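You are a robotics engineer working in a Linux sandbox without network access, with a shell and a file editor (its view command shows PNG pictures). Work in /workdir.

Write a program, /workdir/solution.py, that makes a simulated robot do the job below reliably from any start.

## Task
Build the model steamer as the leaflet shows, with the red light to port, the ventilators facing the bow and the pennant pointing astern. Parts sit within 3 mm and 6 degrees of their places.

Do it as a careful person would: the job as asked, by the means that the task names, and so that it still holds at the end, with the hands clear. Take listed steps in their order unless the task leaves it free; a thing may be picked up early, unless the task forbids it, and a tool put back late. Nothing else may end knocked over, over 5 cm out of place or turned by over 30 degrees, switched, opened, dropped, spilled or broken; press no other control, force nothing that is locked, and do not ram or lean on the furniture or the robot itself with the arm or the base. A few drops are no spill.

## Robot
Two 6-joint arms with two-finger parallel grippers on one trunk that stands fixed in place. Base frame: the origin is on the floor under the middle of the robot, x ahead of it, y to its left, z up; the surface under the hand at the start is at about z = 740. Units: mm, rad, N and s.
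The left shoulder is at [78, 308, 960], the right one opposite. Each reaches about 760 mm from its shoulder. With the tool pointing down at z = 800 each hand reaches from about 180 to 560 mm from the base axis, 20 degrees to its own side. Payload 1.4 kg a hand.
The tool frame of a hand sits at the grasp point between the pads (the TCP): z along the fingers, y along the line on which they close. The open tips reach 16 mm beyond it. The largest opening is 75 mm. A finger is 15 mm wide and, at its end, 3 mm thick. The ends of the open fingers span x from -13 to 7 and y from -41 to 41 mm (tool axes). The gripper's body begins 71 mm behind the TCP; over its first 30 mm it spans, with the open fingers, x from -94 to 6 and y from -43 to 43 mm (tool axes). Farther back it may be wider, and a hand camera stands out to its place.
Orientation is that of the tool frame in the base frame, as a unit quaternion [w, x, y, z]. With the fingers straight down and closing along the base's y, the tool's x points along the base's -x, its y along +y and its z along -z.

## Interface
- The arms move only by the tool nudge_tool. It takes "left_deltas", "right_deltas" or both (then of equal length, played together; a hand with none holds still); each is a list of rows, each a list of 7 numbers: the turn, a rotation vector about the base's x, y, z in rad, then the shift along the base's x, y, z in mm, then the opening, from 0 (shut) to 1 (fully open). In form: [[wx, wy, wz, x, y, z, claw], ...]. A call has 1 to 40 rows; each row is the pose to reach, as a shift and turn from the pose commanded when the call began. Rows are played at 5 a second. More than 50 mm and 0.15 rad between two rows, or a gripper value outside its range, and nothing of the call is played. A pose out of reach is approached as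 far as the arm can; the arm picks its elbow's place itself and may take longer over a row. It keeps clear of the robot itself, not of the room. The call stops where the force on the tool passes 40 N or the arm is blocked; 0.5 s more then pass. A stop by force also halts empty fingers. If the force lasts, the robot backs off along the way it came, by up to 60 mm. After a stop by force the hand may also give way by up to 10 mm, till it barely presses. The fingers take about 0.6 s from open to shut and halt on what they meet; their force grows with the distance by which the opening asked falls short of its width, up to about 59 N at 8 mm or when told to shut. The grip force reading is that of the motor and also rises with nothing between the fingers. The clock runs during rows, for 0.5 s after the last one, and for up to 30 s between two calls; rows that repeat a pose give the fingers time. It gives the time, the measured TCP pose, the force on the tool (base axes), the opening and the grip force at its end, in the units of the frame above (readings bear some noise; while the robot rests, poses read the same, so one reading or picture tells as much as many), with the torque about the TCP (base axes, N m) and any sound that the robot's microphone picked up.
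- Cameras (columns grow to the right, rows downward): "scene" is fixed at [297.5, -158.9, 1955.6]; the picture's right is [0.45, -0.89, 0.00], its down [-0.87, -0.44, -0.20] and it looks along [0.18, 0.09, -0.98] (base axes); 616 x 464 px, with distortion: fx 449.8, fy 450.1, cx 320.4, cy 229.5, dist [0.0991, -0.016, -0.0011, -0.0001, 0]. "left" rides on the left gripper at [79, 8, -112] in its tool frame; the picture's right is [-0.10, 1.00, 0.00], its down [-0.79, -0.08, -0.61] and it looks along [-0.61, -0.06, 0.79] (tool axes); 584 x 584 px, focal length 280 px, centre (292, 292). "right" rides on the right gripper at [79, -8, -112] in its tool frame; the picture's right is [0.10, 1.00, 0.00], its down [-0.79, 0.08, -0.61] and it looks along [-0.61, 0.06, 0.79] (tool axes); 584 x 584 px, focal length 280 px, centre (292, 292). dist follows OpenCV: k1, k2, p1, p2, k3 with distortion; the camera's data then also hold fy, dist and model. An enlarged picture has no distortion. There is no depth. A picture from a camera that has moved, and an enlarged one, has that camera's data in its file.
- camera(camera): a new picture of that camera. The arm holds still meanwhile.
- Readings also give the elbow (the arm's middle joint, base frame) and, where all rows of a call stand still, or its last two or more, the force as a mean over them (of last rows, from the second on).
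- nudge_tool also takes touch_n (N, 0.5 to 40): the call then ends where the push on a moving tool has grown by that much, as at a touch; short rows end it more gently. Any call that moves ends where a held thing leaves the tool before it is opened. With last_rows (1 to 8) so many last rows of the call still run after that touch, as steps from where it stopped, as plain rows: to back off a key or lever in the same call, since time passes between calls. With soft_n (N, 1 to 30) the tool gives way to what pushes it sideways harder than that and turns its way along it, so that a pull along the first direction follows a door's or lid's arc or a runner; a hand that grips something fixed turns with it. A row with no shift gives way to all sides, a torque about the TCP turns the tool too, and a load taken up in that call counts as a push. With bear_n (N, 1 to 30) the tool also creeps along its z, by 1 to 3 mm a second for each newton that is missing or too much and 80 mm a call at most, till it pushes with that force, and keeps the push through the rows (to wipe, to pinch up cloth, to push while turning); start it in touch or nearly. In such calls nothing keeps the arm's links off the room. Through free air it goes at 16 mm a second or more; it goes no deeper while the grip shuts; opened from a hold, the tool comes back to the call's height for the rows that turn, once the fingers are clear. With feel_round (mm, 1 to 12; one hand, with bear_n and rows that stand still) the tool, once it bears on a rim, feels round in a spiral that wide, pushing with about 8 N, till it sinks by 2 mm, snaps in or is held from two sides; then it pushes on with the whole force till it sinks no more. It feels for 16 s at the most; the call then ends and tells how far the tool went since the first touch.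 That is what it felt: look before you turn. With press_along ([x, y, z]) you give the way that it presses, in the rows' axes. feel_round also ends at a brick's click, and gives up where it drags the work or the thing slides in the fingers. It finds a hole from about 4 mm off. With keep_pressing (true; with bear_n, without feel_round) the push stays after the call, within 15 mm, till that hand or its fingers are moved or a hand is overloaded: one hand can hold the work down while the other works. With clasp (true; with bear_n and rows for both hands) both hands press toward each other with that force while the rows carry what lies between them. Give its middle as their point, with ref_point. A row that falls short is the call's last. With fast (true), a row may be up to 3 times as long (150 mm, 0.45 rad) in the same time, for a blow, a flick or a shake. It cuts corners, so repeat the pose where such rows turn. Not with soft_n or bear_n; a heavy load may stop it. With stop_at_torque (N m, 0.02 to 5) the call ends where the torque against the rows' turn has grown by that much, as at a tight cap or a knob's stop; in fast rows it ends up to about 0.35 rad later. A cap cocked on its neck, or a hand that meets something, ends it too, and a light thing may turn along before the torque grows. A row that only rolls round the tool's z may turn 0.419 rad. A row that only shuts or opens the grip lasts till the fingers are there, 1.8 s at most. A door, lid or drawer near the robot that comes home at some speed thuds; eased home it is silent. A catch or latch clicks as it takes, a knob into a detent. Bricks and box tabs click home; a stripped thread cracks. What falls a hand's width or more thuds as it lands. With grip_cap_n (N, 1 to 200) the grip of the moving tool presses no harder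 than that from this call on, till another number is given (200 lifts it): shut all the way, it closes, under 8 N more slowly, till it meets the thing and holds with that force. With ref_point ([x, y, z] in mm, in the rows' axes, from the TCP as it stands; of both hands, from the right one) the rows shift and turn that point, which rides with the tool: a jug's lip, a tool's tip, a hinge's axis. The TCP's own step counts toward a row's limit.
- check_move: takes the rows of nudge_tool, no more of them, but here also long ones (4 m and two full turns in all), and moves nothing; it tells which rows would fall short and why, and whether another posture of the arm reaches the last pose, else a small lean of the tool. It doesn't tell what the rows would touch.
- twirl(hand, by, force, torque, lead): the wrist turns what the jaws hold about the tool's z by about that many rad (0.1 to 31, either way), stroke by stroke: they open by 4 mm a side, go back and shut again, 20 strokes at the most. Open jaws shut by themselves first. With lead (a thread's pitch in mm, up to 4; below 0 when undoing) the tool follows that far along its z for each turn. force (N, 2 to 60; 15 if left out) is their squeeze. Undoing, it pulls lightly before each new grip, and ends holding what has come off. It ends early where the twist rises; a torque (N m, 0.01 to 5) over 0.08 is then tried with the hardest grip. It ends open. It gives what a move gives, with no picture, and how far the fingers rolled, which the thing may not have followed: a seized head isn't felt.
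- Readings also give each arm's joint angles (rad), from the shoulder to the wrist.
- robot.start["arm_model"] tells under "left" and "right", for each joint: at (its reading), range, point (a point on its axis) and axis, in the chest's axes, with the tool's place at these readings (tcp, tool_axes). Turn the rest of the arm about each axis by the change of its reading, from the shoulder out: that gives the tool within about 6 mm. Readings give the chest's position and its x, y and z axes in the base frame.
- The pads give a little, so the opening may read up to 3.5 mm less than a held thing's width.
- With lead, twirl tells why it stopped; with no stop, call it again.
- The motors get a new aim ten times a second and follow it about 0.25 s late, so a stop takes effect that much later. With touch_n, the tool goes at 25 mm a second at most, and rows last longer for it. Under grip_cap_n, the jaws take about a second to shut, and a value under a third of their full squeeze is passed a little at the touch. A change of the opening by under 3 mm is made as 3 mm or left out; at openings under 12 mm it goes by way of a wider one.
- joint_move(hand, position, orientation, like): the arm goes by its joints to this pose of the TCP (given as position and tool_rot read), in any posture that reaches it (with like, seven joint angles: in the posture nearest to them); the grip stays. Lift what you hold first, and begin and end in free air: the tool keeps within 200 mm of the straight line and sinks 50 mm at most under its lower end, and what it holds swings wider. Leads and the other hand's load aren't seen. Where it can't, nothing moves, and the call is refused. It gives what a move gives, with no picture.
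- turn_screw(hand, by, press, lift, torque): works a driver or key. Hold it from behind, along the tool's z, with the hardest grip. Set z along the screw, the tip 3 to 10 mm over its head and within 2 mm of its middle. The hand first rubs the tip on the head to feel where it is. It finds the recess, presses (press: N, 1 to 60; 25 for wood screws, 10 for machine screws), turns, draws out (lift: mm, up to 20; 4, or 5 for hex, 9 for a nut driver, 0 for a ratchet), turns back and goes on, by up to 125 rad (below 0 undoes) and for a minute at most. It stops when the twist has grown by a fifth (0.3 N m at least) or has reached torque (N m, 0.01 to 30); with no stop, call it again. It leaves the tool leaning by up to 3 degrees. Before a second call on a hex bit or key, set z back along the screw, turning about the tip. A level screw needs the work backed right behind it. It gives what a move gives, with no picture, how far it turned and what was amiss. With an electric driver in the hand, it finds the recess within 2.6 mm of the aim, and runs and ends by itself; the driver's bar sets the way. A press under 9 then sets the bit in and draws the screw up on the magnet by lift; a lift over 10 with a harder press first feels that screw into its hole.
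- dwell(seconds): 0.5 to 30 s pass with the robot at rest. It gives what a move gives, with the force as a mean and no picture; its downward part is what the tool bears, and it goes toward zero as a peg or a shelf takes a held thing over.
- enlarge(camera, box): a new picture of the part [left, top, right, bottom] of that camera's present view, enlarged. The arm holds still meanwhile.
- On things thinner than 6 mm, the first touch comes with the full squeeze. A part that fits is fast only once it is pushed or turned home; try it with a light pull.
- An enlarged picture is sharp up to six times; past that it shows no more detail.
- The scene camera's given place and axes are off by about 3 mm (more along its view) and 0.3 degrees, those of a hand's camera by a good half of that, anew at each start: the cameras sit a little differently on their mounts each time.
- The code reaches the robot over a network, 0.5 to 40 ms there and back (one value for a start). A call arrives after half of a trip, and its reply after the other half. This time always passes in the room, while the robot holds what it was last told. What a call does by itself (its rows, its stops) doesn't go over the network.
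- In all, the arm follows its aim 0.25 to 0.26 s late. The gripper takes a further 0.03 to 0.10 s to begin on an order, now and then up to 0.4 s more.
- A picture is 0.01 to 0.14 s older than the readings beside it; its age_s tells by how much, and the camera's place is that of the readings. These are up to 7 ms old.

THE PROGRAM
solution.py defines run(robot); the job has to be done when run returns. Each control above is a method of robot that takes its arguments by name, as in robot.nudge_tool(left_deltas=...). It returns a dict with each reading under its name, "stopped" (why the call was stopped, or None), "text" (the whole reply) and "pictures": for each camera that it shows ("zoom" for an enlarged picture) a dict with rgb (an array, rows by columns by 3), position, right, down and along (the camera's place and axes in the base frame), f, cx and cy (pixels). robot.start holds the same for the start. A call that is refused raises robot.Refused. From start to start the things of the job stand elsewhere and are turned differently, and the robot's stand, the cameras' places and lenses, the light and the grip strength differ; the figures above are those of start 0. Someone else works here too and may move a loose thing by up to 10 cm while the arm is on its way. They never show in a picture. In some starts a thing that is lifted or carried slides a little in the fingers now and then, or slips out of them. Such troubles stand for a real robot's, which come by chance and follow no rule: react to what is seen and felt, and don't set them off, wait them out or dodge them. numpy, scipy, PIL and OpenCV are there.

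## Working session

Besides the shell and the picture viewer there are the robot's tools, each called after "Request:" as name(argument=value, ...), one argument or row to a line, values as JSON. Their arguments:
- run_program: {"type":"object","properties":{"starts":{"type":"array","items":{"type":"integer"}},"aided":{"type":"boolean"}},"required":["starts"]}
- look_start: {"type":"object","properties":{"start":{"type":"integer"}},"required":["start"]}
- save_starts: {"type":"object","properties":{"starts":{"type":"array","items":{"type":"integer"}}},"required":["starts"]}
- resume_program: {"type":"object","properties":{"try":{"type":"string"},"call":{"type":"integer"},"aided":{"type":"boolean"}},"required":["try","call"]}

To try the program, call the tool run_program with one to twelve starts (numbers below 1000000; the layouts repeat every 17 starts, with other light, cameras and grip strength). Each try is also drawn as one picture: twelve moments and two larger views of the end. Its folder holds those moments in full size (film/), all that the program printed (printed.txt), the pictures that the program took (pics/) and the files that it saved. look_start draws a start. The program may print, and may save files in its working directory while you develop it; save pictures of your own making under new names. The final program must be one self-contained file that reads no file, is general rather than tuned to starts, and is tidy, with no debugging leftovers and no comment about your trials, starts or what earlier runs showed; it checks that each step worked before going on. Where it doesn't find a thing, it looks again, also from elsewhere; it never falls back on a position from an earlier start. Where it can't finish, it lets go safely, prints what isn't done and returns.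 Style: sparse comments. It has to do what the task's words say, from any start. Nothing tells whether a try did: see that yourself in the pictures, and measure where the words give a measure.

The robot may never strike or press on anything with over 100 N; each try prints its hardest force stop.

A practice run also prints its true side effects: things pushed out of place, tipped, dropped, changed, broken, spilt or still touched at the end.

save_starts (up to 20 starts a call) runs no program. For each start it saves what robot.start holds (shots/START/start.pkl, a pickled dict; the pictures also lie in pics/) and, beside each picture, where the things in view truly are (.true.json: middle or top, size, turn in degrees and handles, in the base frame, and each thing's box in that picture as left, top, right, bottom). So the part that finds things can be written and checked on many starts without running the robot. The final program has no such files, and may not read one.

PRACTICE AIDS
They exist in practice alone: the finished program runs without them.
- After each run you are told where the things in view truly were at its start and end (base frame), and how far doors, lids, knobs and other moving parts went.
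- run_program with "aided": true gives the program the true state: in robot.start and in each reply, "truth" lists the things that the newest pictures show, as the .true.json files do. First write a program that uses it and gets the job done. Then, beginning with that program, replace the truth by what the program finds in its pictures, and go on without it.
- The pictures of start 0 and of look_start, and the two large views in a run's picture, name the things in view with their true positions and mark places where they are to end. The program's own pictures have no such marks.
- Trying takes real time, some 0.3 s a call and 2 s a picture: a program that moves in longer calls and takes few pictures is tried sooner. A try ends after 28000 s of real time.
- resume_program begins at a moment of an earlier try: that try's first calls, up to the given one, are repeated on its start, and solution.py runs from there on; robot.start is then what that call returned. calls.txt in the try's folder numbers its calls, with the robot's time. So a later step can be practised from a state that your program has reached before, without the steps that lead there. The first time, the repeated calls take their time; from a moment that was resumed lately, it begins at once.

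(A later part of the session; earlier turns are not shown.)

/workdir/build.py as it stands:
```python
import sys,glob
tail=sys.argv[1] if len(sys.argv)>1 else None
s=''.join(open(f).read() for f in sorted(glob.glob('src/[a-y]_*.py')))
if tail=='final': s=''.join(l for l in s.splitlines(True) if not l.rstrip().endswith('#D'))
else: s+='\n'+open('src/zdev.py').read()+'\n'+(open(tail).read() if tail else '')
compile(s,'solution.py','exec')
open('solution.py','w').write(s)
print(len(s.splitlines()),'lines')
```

View /workdir/runs/029_start127/film.png

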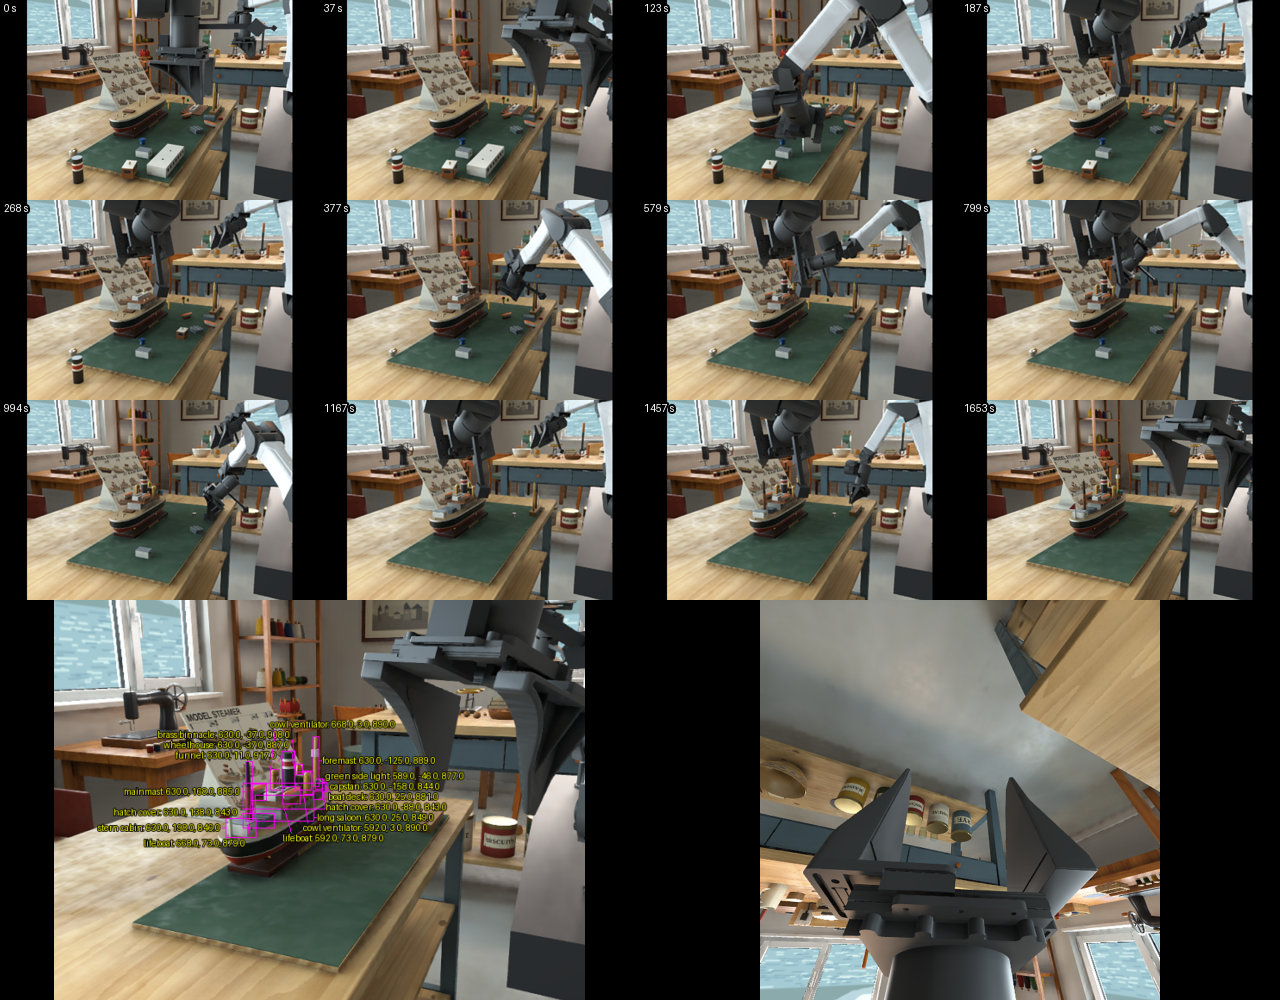

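```bash
cd /workdir && cp solution.py /tmp/dev029.py && python3 build.py final && wc solution.py && wc -l src/*.py && sed -n 1,620p solution.py
```

```text
2609 lines
  2609  18164 135220 solution.py
    97 src/a_math.py
   111 src/b_shape.py
   218 src/c_kit.py
   207 src/d_see.py
   322 src/e_arm.py
   191 src/f_hand.py
   165 src/g_site.py
   130 src/h_find.py
   272 src/i_search.py
   283 src/j_plan.py
   417 src/k_act.py
   237 src/l_job.py
    64 src/zdev.py
  2714 total
"""Builds the model steamer: finds the parts by fitting their shapes to pictures, then sets them by sight."""
import contextlib
import copy
import itertools
import math

import cv2
import numpy as np
from scipy.sparse.csgraph import dijkstra
from scipy.spatial import ConvexHull
from scipy.spatial.transform import Rotation

# ---------------------------------------------------------------- poses

DEG = math.pi / 180
UP = np.array([0.0, 0.0, 1.0])
norm = np.linalg.norm


def rx(a):
    c, s = math.cos(a), math.sin(a)
    return np.array([[1, 0, 0], [0, c, -s], [0, s, c]])


def ry(a):
    c, s = math.cos(a), math.sin(a)
    return np.array([[c, 0, s], [0, 1, 0], [-s, 0, c]])


def rz(a):
    c, s = math.cos(a), math.sin(a)
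    return np.array([[c, -s, 0], [s, c, 0], [0, 0, 1]])


def rotmat(w):
    return cv2.Rodrigues(np.array(w, float))[0]


def rotvec(R):
    return Rotation.from_matrix(R).as_rotvec()


def pose(p=(0, 0, 0), R=None):
    T = np.eye(4)
    T[:3, 3] = p
    if R is not None:
        T[:3, :3] = R
    return T


def inv(T):
    return pose(-T[:3, :3].T @ T[:3, 3], T[:3, :3].T)


def apply(T, P):
    return np.asarray(P, float) @ T[:3, :3].T + T[:3, 3]


def shifted(T, d):
    return pose(T[:3, 3] + d, T[:3, :3])


def twist(x, pivot):
    """The motion that turns by x[:3] about the pivot and shifts by x[3:]."""
    R = rotmat(x[:3])
    return pose(pivot - R @ pivot + x[3:], R)


def gap(A, B):
    """Turn and shift, in the outer axes, that take pose A to pose B."""
    return np.r_[rotvec(B[:3, :3] @ A[:3, :3].T), B[:3, 3] - A[:3, 3]]


def motion(move, pivot):
    """The inverse of twist."""
    return gap(pose(pivot), move @ pose(pivot))


def unit(v):
    return v / max(norm(v), 1e-9)


def wrap(a):
    return (a + math.pi) % (2 * math.pi) - math.pi


def thinned(points, cell):
    return points[np.unique(np.floor(points / cell), axis=0, return_index=True)[1]]


def yaw_of(T):
    return math.atan2(T[1, 0], T[0, 0])


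def tilt_of(T):
    return math.acos(max(-1.0, min(1.0, T[2, 2])))


# ---------------------------------------------------------------- shapes made of convex solids


def box(x0, x1, y0, y1, z0, z1):
    return np.array(list(itertools.product((x0, x1), (y0, y1), (z0, z1))), float)


def block(lx, ly, z0, z1, x=0.0, y=0.0):
    return box(x - lx / 2, x + lx / 2, y - ly / 2, y + ly / 2, z0, z1)


def lathe(profile, x=0.0, y=0.0, n=32):
    a = np.arange(n) * 2 * math.pi / n
    return np.array([(x + r * math.cos(t), y + r * math.sin(t), z) for r, z in profile for t in a])


def rod(r, z0, z1, x=0.0, y=0.0, n=32):
    return lathe([(r, z0), (r, z1)], x, y, n)


def mirrored(rows):
    return np.array([(x, s * y, z) for x, y, z in rows for s in (1, -1)], float)


# Usual log(red / green), log(blue / green) and log brightness of each colour, and how much they vary.
COLOURS = {
    'white': ((0.03, -0.09, 5.1), (0.07, 0.08, 0.45)), 'grey': ((-0.07, 0.01, 4.55), (0.06, 0.06, 0.35)),
    'dark': ((0.02, -0.1, 3.7), (0.11, 0.15, 0.55)), 'blue': ((-0.45, 0.37, 4.2), (0.2, 0.13, 0.55)),
    'brass': ((0.13, -0.92, 3.9), (0.16, 0.27, 0.7)), 'brown': ((0.38, -0.33, 4.24), (0.08, 0.08, 0.3)),
    'green': ((-0.65, -0.68, 4.1), (0.35, 0.18, 0.5)), 'orange': ((0.55, -0.5, 4.6), (0.11, 0.14, 0.3)),
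    'red': ((1.05, -0.36, 3.9), (0.33, 0.2, 0.5)), 'teak': ((0.42, -0.54, 3.8), (0.12, 0.14, 0.4)),
    'yellow': ((0.24, -0.66, 4.6), (0.08, 0.14, 0.45)), 'wood': ((0.15, -0.31, 4.95), (0.06, 0.08, 0.3)),
    'shade': ((0.2, -0.39, 4.55), (0.06, 0.07, 0.3)), 'glare': ((0.06, -0.19, 5.42), (0.05, 0.06, 0.13)),
    'mat': ((-0.26, -0.17, 4.0), (0.07, 0.06, 0.4)),
}


class Shape:
    """Convex solids (points, colour), with samples along their edges and on their faces."""

    def __init__(self, solids, step=1.0):
        self.solids = [np.asarray(points, float) for points, _ in solids]
        self.colours = np.array([list(COLOURS).index(colour) for _, colour in solids])
        self.points = np.vstack(self.solids)
        self.low, self.high = self.points.min(0), self.points.max(0)
        self.centre = (self.low + self.high) / 2
        self.radius = norm(self.points - self.centre, axis=1).max()
        hulls = [ConvexHull(points) for points in self.solids]
        self.planes = [np.unique(h.equations.round(5), axis=0) for h in hulls]
        self.boxes = np.array([(points.min(0), points.max(0)) for points in self.solids])
        rng = np.random.default_rng(0)
        edges, faces, first = [], [], 0
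        for k, (hull, points) in enumerate(zip(hulls, self.solids)):
            normals = hull.equations[:, :3]
            for i, corners in enumerate(hull.simplices):
                for c, j in enumerate(hull.neighbors[i]):
                    if j > i and normals[i] @ normals[j] < 0.99999:
                        a, b = np.delete(corners, c)
                        length = norm(points[a] - points[b])
                        n = max(1, round(length / step))
                        edges += [(first + a, first + b, (m + 0.5) / n, length / n, *normals[i], *normals[j])
                                  for m in range(n) if length > 0.3]
                tri = points[corners]
                area = norm(np.cross(tri[1] - tri[0], tri[2] - tri[0])) / 2
                n = int(area / (2 * step) ** 2 + rng.random())
                faces += [(*p, *normals[i], k) for p in rng.dirichlet((1, 1, 1), n) @ tri]
            first += len(points)
        edges, faces = rng.permutation(np.array(edges)), rng.permutation(np.array(faces))
        self.ends, self.share, self.length = edges[:, :2].astype(int), edges[:, 2:3], edges[:, 3]
        self.n1, self.n2 = edges[:, 4:7], edges[:, 7:10]
        a, b = self.points[self.ends[:, 0]], self.points[self.ends[:, 1]]
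        self.edge, self.along = a + (b - a) * self.share, (b - a) / norm(b - a, axis=1)[:, None]
        self.crease = (self.n1 * self.n2).sum(1) < math.cos(33 * DEG)
        faces = faces[self.distance(faces[:, :3] + 0.06 * faces[:, 3:6]) > 0.03]
        self.skin, self.skin_normal = faces[:, :3], faces[:, 3:6]
        self.skin_colour = self.colours[faces[:, 6].astype(int)]
        self.patch = (2 * step) ** 2

    def distance(self, P, reach=10.0):
        """About how far points lie outside the shape, up to reach."""
        out = np.full(len(P), float(reach))
        for planes, (low, high) in zip(self.planes, self.boxes):
            near = np.flatnonzero(((P > low - reach) & (P < high + reach)).all(1))
            if len(near):
                Q = P[near]
                boxed = norm(np.maximum(np.maximum(low - Q, Q - high), 0), axis=1)
                d = (Q @ planes[:, :3].T + planes[:, 3]).max(1)
                out[near] = np.minimum(out[near], np.where(d > 0, np.maximum(d, boxed), d))
        return out

    def hides(self, eye, P, margin=0.0):
        """Which points the shape hides from the eye."""
        hidden = np.zeros(len(P), bool)
        rays = P - eye
        reach = norm(rays, axis=1)
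        rays = rays / reach[:, None]
        middles = self.boxes.mean(1) - eye
        radii = norm(self.boxes[:, 1] - self.boxes[:, 0], axis=1) / 2 + margin
        ahead = rays @ middles.T
        close = ((middles ** 2).sum(1) - ahead ** 2 < radii ** 2) & (ahead - radii < reach[:, None])
        for k in np.flatnonzero(close.any(0)):
            i, planes = np.flatnonzero(close[:, k] & ~hidden), self.planes[k]
            slope = rays[i] @ planes[:, :3].T
            slope[np.abs(slope) < 1e-9] = 1e-9
            t = (margin - planes[:, :3] @ eye - planes[:, 3]) / slope
            enter = np.where(slope < 0, t, 0).max(1)
            leave = np.where(slope > 0, t, np.inf).min(1)
            hidden[i] = enter < np.minimum(leave - 0.05, reach[i] - 0.4)
        return hidden


# ---------------------------------------------------------------- the kit
# Ship axes: x to the bow, y to port, z up from the mat. A part's origin is the middle of its foot.

MAT_TOP, MAT_THICK, MAIN_DECK = 750.0, 10.0, 84.6
MAT = (-378.9, 378.9, -264.0, 63.6)
TABLE = (-594.0, 594.0, -289.0, 494.0)
SHEER = [(-220, 0.01), (-218, 10.7), (-212, 20.7), (-200, 31.5), (-185, 39.6), (-160, 47.2), (-130, 50.1), (60, 50.1),
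         (100, 48.0), (130, 42.6), (160, 33.1), (185, 21.8), (205, 10.2), (220.2, 0.01)]
RACK_HOLES = {'foremast': (230, -240, 0), 'mainmast': (280, -240, 0), 'flagstaff': (330, -240, 0)}
BIG = ('boat deck', 'saloon', *RACK_HOLES)


def peg(x, y, z, r, h, bevel=1.2):
    return lathe([(r, z), (r, z + h - bevel), (r - bevel, z + h)], x, y, 20), 'wood'


def hole(r, z, x=0.0, y=0.0):
    return rod(r, z - 0.1, z + 0.1, x, y, 24), 'dark'


def slipway():
    """What stands fast: the hull on its stand, the mat and the rack."""
    z = MAIN_DECK
    return [(mirrored([(x, y, h) for x, y in SHEER for h in (z, z - 6.4)]), 'wood'),
            hole(2.95, z, -208), hole(4.9, z, -148), hole(4.9, z, 145),
            (block(27, 38, z, z + 6.6, -118), 'brown'), (block(27, 38, z, z + 6.6, 108), 'brown'),
            peg(-35, 0, z, 2.6, 39.5), peg(25, 0, z, 2.6, 39.5), peg(178, 0, z, 2.8, 10.3),
            peg(-178, 12, z, 2.3, 8.3), peg(-178, -12, z, 2.3, 8.3),
            (block(317, 87.6, 0, 11.3), 'dark'), (box(*MAT, -1, 0), 'mat'), (box(210, 350, -255, -225, 0, 20), 'yellow')]


def trim():
    """The bits that stand fast and have neither the table's colour nor the mat's."""
    rim = [(mirrored([(x, y + 1, MAIN_DECK - h) for x, y in SHEER for h in (6, 7)]), 'dark')]
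    return rim + slipway()[:-2] + slipway()[-1:]


def belly():
    rows = [(x * k, y * k * k, z) for x, y in SHEER for k, z in ((0.995, 76), (0.98, 52))]
    return [(mirrored(rows + [(-170, 10, 22), (185, 2, 22), (-120, 30, 24), (100, 30, 24)]), 'dark')]


def easel():
    return [(np.array([(x, y, z) for x in (105, 560) for y, z in ((140, -10), (295, 295), (340, -10))], float), 'white')]


def saloon():
    windows = [(block(9.7, 0.4, 12.2, 20.8, 20 * k, y), 'dark') for k in range(-3, 4) for y in (28, -28)]
    return [(block(150, 56, 0, 28), 'white'), hole(3.05, 28, 30), hole(3.05, 28, -30), *windows]


def boat_deck():
    pegs = ((-61, 38, 2.1, 7), (-33, 38, 2.1, 7), (22, 38, 3.1, 10), (72, 41, 2.6, 8), (63, 12, 2.6, 10))
    return [(block(170, 98, 0, 4.7), 'brown'), (box(-66, 36, -13, 13, 4.7, 19.7), 'white'), peg(14, 0, 19.7, 5, 16, 1.5),
            *[(block(11.7, 15.8, 19.6, 19.9, x), 'dark') for x in (-52, -34, -16)],
            *[peg(x, s * y, 4.7, r, h) for x, y, r, h in pegs for s in (1, -1)]]


def wheelhouse():
    return [(block(29.8, 43.8, 0, 28), 'teak'), (block(29.8, 43.8, 28, 30), 'white'), peg(0, 0, 30, 2.9, 8),
            *[(block(0.4, 10, 14.7, 24, x, y), 'dark') for x in (14.9, -14.9) for y in (-13, 0, 13)],
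            *[(block(18.2, 0.4, 14.7, 24, 0, y), 'dark') for y in (21.9, -21.9)]]


def cabin():
    ports = [(rod(2.8, y - 0.2, y + 0.2, 0, 11.6, 20)[:, [0, 2, 1]], 'dark') for y in (21.9, -21.9)]
    return [(block(27.9, 43.8, 0, 20.1), 'white'), (block(27.9, 43.8, 20.1, 22), 'grey'), *ports]


def hatch():
    return [(block(34, 45.9, 0, 15.7), 'grey'), *[(block(2.1, 45, 15.6, 16, x), 'dark') for x in (8, -8)]]


def funnel():
    bands = (0, 35.9, 41, 50.9, 56, 67.9)
    return [(rod(12.96, a, b), c) for a, b, c in zip(bands, bands[1:], ('dark', 'white', 'red', 'white', 'dark'))]


def binnacle():
    return [(lathe([(7.47, 0), (7.47, 13), (5.8, 18), (3.35, 20)]), 'brass')]


def capstan():
    return [(lathe([(9.05, 0), (9.05, 3.3), (6.15, 9.4)]), 'blue'), (rod(6.5, 3, 13.9), 'blue'), (rod(11, 13.9, 18.9), 'blue')]


def side_light(colour):
    return [(rod(6.5, 0, 3), 'brass'), (lathe([(6.5, 3), (6.5, 15), (3.05, 19)]), colour)]


def barrel():
    return [(rod(9, 0, 16), 'white'), (rod(4, -0.1, 16.1), 'dark')]


def ventilator():
    ahead = pose((0, 0, 35), ry(math.pi / 2))
    cowl, mouth = lathe([(3, -7.1), (6.85, -3), (9, 3.9), (9.05, 8)], n=16), rod(7.75, 7.8, 8.35, n=16)
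    return [(rod(6.25, 0, 32), 'yellow'), (apply(ahead, cowl), 'yellow'), (apply(ahead, mouth), 'red')]


def lifeboat():
    def ring(z, beam, length):
        lines = ((0, 10.1), (10, 9.45), (19, 7.8), (26, 5.4), (30.5, 3), (33, 0.3))
        return [(s * x * length / 33, y * beam, z) for x, y in lines for s in (1, -1)]
    ridge = [(s * x, 0.4, z) for x, z in ((10, 22.6), (30.5, 21)) for s in (1, -1)]
    return [(block(41.7, 12.8, 0, 9.9), 'teak'), (mirrored(ring(18.8, 1, 33) + ridge), 'orange'),
            (mirrored(ring(18.8, 1, 33) + ring(12.7, 0.92, 31.3) + ring(7.8, 0.57, 26.5)), 'white')]


def foremast():
    return [(lathe([(3.4, 0), (4.9, 1.5), (5.1, 105)]), 'yellow'), (rod(7.05, 105, 108), 'yellow'),
            (lathe([(3.6, 108), (3.6, 151.5), (2.1, 153)]), 'yellow')]


def mainmast():
    return [(lathe([(3.3, 0), (4.8, 1.5), (4.8, 99.7)]), 'teak'), (lathe([(4.8, 99.7), (2.9, 145)]), 'dark')]


def flagstaff():
    return [(lathe([(2.1, 0), (3.1, 1), (3.1, 80)]), 'white'),
            (mirrored([(3.1, 0.7, 58.4), (3.1, 0.7, 78), (36, 0.7, 68)]), 'red')]


class Kind:
    """A sort of part: its shape, the turns that leave it the same, its ways of lying and where to pinch it."""

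    def __init__(self, solids, order, step, pinch_at, pinch_turns=(0,), leans=(0,), pegs_apart=0.0, widest=68.0, either_end=False):
        self.shape, self.round, self.pegs_apart, self.widest = Shape(solids, step), order > 2, pegs_apart, widest
        self.spins = order == 1 and not pegs_apart
        self.same = np.array([pose(R=rz(2 * math.pi * k / order)) for k in range(order)])
        if either_end:
            self.same = np.vstack([self.same, self.same @ twist(np.r_[math.pi, 0, 0, 0, 0, 0], self.shape.centre)])
        self.pinch_at, self.pinch_turns, self.leans = np.array(pinch_at, float), pinch_turns, leans
        volumes = [ConvexHull(points).volume for points in self.shape.solids]
        self.mass_centre = np.average(self.shape.boxes.mean(1), 0, volumes)
        self.rests = self.find_rests()
        surface = np.vstack([self.shape.points, self.shape.edge, self.shape.skin])
        self.rim = thinned(surface, self.shape.radius / 3.5)

    def apart(self, T, others):
        """About how far the part's ends would move from one pose to each of the others."""
        centre = self.shape.centre
        shift = norm(others[:, :3, :3] @ centre + others[:, :3, 3] - apply(T, centre), axis=1)
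        turn = norm(others[:, :3, 2] - T[:3, 2], axis=1)
        if not self.round:
            turn += norm(others[:, None, :3, 0] - self.same[:, :3, 0] @ T[:3, :3].T, axis=2).min(1)
        return shift + turn * self.shape.radius

    def tipping(self, rest):
        """How far the part can be tilted from a way of lying and still rock back."""
        points = (self.shape.points - self.mass_centre) @ rest[:3, :3].T
        foot = points[points[:, 2] < points[:, 2].min() + 0.1]
        return min(math.atan2((foot @ rz(k * math.pi / 8)[0]).max(), -foot[0, 2]) for k in range(16))

    def find_rests(self):
        """The poses in which it lies still on a level top, upright first."""
        points, rests, downs = self.shape.points - self.mass_centre, [np.eye(4)], [-UP]
        facets, rocked = ConvexHull(points).equations, np.array([rz(a * DEG) @ unit(np.array([0.4, 0, -1])) for a in range(360)])
        for *down, depth in facets[np.argsort(-facets[:, 3])]:
            R = Rotation.align_vectors([-UP], [down])[0].as_matrix()
            steady = (points @ (rocked @ R).T).max(0).min() > -depth - 0.17
            if steady and (self.same[:, :3, :3] @ down @ np.transpose(downs)).max() < 0.9:
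                downs.append(down)
                rests.append(pose((*-(R @ self.mass_centre)[:2], -(self.shape.points @ R[2]).min()), R))
        return rests


def make_kinds():
    def axis(*heights):
        return [(0, 0, z) for z in heights]

    def leans(most, step):
        return range(-most, most + 1, step)
    square, around = (0, 90), range(0, 360, 15)
    return {
        'saloon': Kind(saloon(), 2, 1.5, [(x, 0, z) for x in (-30, 0, 30) for z in (14, 18)], (0,), leans(30, 6), 60),
        'boat deck': Kind(boat_deck(), 1, 1.2, [(14, 0, 28), (14, 0, 31), (-50, 0, 14), (-15, 0, 14), (22, 0, 14)], around, leans(15, 15), 60, 28),
        'funnel': Kind(funnel(), 24, 0.8, axis(25, 36, 48, 58)),
        'wheelhouse': Kind(wheelhouse(), 2, 0.7, axis(15, 20, 24), square, leans(18, 6), 24),
        'lifeboat': Kind(lifeboat(), 2, 0.7, axis(13, 15, 17), (0,), leans(40, 8), 28),
        'ventilator': Kind(ventilator(), 1, 0.5, axis(14, 20, 34), around),
        'binnacle': Kind(binnacle(), 24, 0.4, axis(7, 9.5, 12)),
        'green light': Kind(side_light('green'), 24, 0.4, axis(7, 9.5, 12), (0,), leans(8, 8)),
        'red light': Kind(side_light('red'), 48, 0.4, axis(7, 9.5, 12), (0,), leans(8, 8)),
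        'capstan': Kind(capstan(), 24, 0.5, axis(12, 16)),
        'stern cabin': Kind(cabin(), 2, 0.7, axis(11, 14, 17), square, leans(18, 6), 24),
        'hatch cover': Kind(hatch(), 2, 0.7, axis(8, 10, 12), square, leans(24, 6), 40),
        'flagstaff': Kind(flagstaff(), 1, 0.5, axis(36, 46, 72), around, widest=7),
        'mainmast': Kind(mainmast(), 24, 0.7, axis(42, 55, 70, 90)),
        'foremast': Kind(foremast(), 24, 0.7, axis(42, 55, 70, 90)),
        'lamp': Kind(barrel(), 24, 0.4, axis(6, 8, 10, 12), either_end=True),
    }


# The leaflet's order: the part, what carries it, its place there, its turn, and how far it slides home.
LEAFLET = [
    ('saloon', None, (-5, 0, MAIN_DECK), 0, 39.5),
    ('boat deck', None, (-5, 0, MAIN_DECK + 28), 0, 11.5),
    ('wheelhouse', 'boat deck', (63, 0, 4.7), 0, 10),
    ('funnel', 'boat deck', (14, 0, 19.7), 0, 16),
    ('lifeboat', 'boat deck', (-47, 38, 4.7), 0, 7),
    ('lifeboat', 'boat deck', (-47, -38, 4.7), 0, 7),
    ('ventilator', 'boat deck', (22, 38, 4.7), 0, 10),
    ('ventilator', 'boat deck', (22, -38, 4.7), 0, 10),
    ('red light', 'boat deck', (72, 41, 4.7), 0, 8),
    ('green light', 'boat deck', (72, -41, 4.7), 0, 8),
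    ('binnacle', 'wheelhouse', (0, 0, 30), 0, 8),
    ('capstan', None, (178, 0, MAIN_DECK), 0, 10.3),
    ('hatch cover', None, (-118, 0, MAIN_DECK), 0, 6.6),
    ('hatch cover', None, (108, 0, MAIN_DECK), 0, 6.6),
    ('stern cabin', None, (-178, 0, MAIN_DECK), 0, 8.3),
    ('foremast', None, (145, 0, MAIN_DECK - 22), 0, 22),
    ('mainmast', None, (-148, 0, MAIN_DECK - 22), 0, 22),
    ('flagstaff', None, (-208, 0, MAIN_DECK - 22), 180, 22),
    ('lamp', 'foremast', (0, 0, 108), 0, 45),
]
STAGES = [(0,), (1,), (2, 3), (4, 5), (6, 7), (8, 9, 10), (11, 12, 13, 14), (15, 16, 17), (18,)]

# ---------------------------------------------------------------- fitting shapes to pictures


def camera_pose(data):
    u, _, v = np.linalg.svd(np.array([data['right'], data['down'], data['along']], float).T)
    return pose(data['position'], u @ v)


class Picture:
    """One picture; T is where its camera is believed to be."""

    def __init__(self, data):
        self.T = camera_pose(data)
        self.f, self.c = float(data['f']), np.array([data['cx'], data['cy']], float) - 0.5
        rgb = np.ascontiguousarray(data['rgb'][..., :3])
        if np.any(data.get('dist', 0)):
            K = np.array([[self.f, 0, self.c[0]], [0, data.get('fy', self.f), self.c[1]], [0, 0, 1]])
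            plain = K.copy()
            plain[1, 1] = self.f
            rgb = cv2.undistort(rgb, K, np.array(data['dist'], float), None, plain)
        self.rgb = cv2.GaussianBlur(rgb.astype(np.uint8), (0, 0), 0.7)
        self.size = np.array(rgb.shape[1::-1])
        self.blurs, self.hand = {1: self.rgb}, []

    def blurred(self, stride):
        if stride not in self.blurs:
            self.blurs[stride] = cv2.GaussianBlur(self.rgb, (0, 0), 0.7 * stride)
        return self.blurs[stride]

    def fingers(self):
        """The hands in a hand camera's picture, as bodies."""
        return [(shape, self.T @ T, margin) for shape, T, margin in self.hand]

    def project(self, P):
        Q = (np.asarray(P, float) - self.T[:3, 3]) @ self.T[:3, :3]
        depth = np.maximum(Q[..., 2:], 1e-3)
        return Q[..., :2] / depth * self.f + self.c, depth[..., 0]

    def inside(self, uv, border=3):
        return ((uv >= border) & (uv <= self.size - 1 - border)).all(-1)

    def rays(self, uv):
        uv = np.asarray(uv, float)
        return np.concatenate([(uv - self.c) / self.f, np.ones(uv.shape[:-1] + (1,))], -1) @ self.T[:3, :3].T

    def on_level(self, uv, z):
        d = self.rays(uv)
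        return self.T[:3, 3] + d * (z - self.T[2, 3]) / np.minimum(d[..., 2:], -1e-6)

    def sample(self, uv, image=None):
        uv = np.asarray(uv, np.float32)
        flat = uv.reshape(len(uv), -1, 2)
        image = self.rgb if image is None else image
        out = cv2.remap(image, flat[..., 0], flat[..., 1], cv2.INTER_LINEAR, borderMode=cv2.BORDER_REPLICATE)
        return out.reshape(uv.shape[:-1] + image.shape[2:]).astype(np.float32)


def unhidden(eye, P, bodies):
    """Bodies are (shape, pose, margin)."""
    seen = np.ones(len(P), bool)
    for shape, T, margin in bodies:
        i = np.flatnonzero(seen)
        if len(i):
            back = inv(T)
            seen[i] = ~shape.hides(apply(back, eye), apply(back, P[i]), margin)
    return seen


def outline(pic, shape, T, blockers=(), spacing=3.0, most=500):
    """The shape's edge samples that show in a picture: index, point, pixel, normal in the picture, depth."""
    eye = pic.T[:3, 3]
    sight = apply(inv(T), eye) - shape.edge
    reach = norm(sight, axis=1)
    a, b = (sight * shape.n1).sum(1) / reach, (sight * shape.n2).sum(1) / reach
    i = np.flatnonzero(((a > 0) != (b > 0)) | (shape.crease & (np.minimum(a, b) > 0.1)))
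    P = apply(T, shape.edge[i])
    uv, depth = pic.project(P)
    run = pic.project(P + 0.1 * shape.along[i] @ T[:3, :3].T)[0] - uv
    scale = norm(run, axis=1) + 1e-9
    keep = pic.inside(uv) & (depth > 30)
    wanted = scale * 10 * shape.length[i] / spacing
    wanted *= min(1.0, most / max(np.minimum(wanted, 1)[keep].sum(), 1))
    keep = np.flatnonzero(keep & (i / len(shape.edge) < wanted))
    keep = keep[unhidden(eye, P[keep], [(shape, T, 0.0), *pic.fingers(), *blockers])]
    normal = run[keep][:, ::-1] * (1, -1) / scale[keep, None]
    return i[keep], P[keep], uv[keep], normal, depth[keep]


def find_edges(pic, uv, normal, reach, stride):
    """How far along each normal the likeliest edge lies, and how clear it is (0 to 1)."""
    r = int(math.ceil(reach)) + 2
    steps = np.arange(-r, r + 1.0)
    normal, side = normal * stride, normal[:, ::-1] * (stride, -stride)
    grid = (uv[:, None, None] + steps[:, None, None] * normal[:, None, None]
            + np.array([-1.5, 0, 1.5])[:, None] * side[:, None, None])
    line = pic.sample(grid, pic.blurred(stride)).mean(2)
    level = (line[:, 2:] + line[:, :-2]).mean(2) / 2
    slope = norm(line[:, 2:] - line[:, :-2], axis=2) / np.sqrt(level + 30)
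    left, mid, right = slope[:, :-2], slope[:, 1:-1], slope[:, 2:]
    clear = np.clip((mid - 0.35) / 1.3, 0, 1) * ((mid >= left) & (mid > right))
    k = (clear * mid ** 0.3 * np.exp(-0.5 * (steps[2:-2] / (0.6 * reach)) ** 2)).argmax(1)
    n = np.arange(len(uv))
    left, mid, right = left[n, k], mid[n, k], right[n, k]
    between = np.clip(0.5 * (left - right) / np.minimum(left - 2 * mid + right, -1e-6), -1, 1)
    return (steps[2:-2][k] + between) * stride, clear[n, k]


def edge_gradient(pic, uv, normal, depth):
    """Pixels along the normal for each mm that a point moves."""
    g = np.c_[normal * pic.f, -(normal * (uv - pic.c)).sum(1)] / depth[:, None]
    return g @ pic.T[:3, :3].T


ONE_PART = dict(most=250, finest=0.6, trust=600.0)


class Fit:
    def __init__(self, move, info, support, count):
        self.move, self.info, self.support, self.count = move, info, support, count


def align(pics, bodies, pivot, prior, blockers=(), reach=3.0, start=None, most=400, finest=0.0, trust=3000.0):
    """The common motion about a pivot that lays the bodies' (shape, pose) edges on those of the pictures.

    Edges are sought within reach (mm) at first, then ever closer. Together they weigh no more than trust (1/mm^2).
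    """
    x = np.zeros(6) if start is None else np.array(start, float)
    info, support, count = np.zeros((6, 6)), 0.0, 0
    scales = [pic.f / norm(pivot - pic.T[:3, 3]) for pic in pics]
    finest = max(finest, 2 / max(scales), 0.3)
    reach = max(reach, finest)
    for reach in [*np.geomspace(reach, finest, 1 + math.ceil(math.log(reach / finest, 1.6))), finest]:
        move = twist(x, pivot)
        moved = [(shape, move @ T, 0.0) for shape, T in bodies]
        rows = []
        for pic, scale in zip(pics, scales):
            stride = 2 ** max(0, math.ceil(math.log2(reach * scale / 9)))
            pixels = max(2.0, reach * scale / stride)
            for k, (shape, T, _) in enumerate(moved):
                _, P, uv, normal, depth = outline(pic, shape, T, [*moved[:k], *moved[k + 1:], *blockers], most=most)
                if len(P):
                    off, clear = find_edges(pic, uv, normal, pixels, stride)
                    g = edge_gradient(pic, uv, normal, depth)
                    noise = np.hypot((0.15 + 0.12 * pixels) * stride, 0.06 * pic.f / depth)
                    rows.append(np.c_[np.cross(P - pivot - x[3:], g), g, off, clear, noise])
        if not rows:
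            return Fit(move, info, 0.0, 0)
        rows = np.vstack(rows)
        J, off, clear, noise = rows[:, :6], rows[:, 6], rows[:, 7], rows[:, 8]
        step = np.zeros(6)
        for width in (4.0, 3.0, 2.0, 1.5, 1.5):
            w = 0.25 * clear / noise ** 2 / (1 + ((off - J @ step) / (width * noise)) ** 2) ** 2
            w *= min(1.0, trust / (w @ (J[:, 3:] ** 2).sum(1) + 1e-9))
            info = J.T @ (J * w[:, None])
            step = np.linalg.solve(info + prior, J.T @ (w * off) - prior @ x)
        x = np.r_[rotvec(rotmat(step[:3]) @ rotmat(x[:3])), x[3:] + step[3:]]
        support = float((clear * np.exp(-0.5 * ((off - J @ step) / (1.5 * noise)) ** 2)).mean())
        count = len(off)
    return Fit(twist(x, pivot), info, support, count)


def spread(turn, shift, R=np.eye(3)):
    """The weight of a belief with these deviations (degrees, mm) along the axes R."""
    W = np.zeros((6, 6))
    W[:3, :3] = R @ np.diag(1 / (np.broadcast_to(turn, 3) * DEG) ** 2) @ R.T
    W[3:, 3:] = R @ np.diag(1 / np.broadcast_to(shift, 3).astype(float) ** 2) @ R.T
    return W


def edge_maps(pic, slack):
    """For eight directions of the normal: how much of such an edge lies within slack pixels."""
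    gx, gy = (cv2.Sobel(pic.rgb, cv2.CV_32F, *d, scale=0.25) for d in ((1, 0), (0, 1)))
    xx, yy, xy = (gx * gx).sum(2), (gy * gy).sum(2), (gx * gy).sum(2)
    clear = np.clip((np.sqrt((xx + yy) / (pic.rgb.mean(2, np.float32) + 30)) - 0.5) / 1.8, 0, 1)
    angle = np.arctan2(2 * xy, xx - yy)
    disc = cv2.getStructuringElement(cv2.MORPH_ELLIPSE, (slack | 1, slack | 1))
    maps = []
    for k in range(8):
        m = clear * np.clip((np.cos(angle - k * math.pi / 4) - 0.55) / 0.35, 0, 1)
        m = cv2.GaussianBlur(cv2.dilate(m, disc), (0, 0), 0.4 * slack)
        maps.append(m - 0.6 * cv2.blur(m, (10 * slack + 1,) * 2))
    return np.array(maps)


def direction_bins(normal):
    return np.round(np.arctan2(normal[:, 1], normal[:, 0]) / (math.pi / 8)).astype(int) % 8


def best_moves(pic, bodies, pivot, blockers, moves, apart, slack=5, keep=4):
    """Of these motions about a pivot, those that match the picture best and shift the outline that many pixels apart."""
    found = [outline(pic, s, T, [*[(*b, 0.0) for b in bodies if b[1] is not T], *blockers], 6.0, 200) for s, T in bodies]
    P, bins = np.vstack([f[1] for f in found]), direction_bins(np.vstack([f[3] for f in found]))
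    if len(P) < 20:
```

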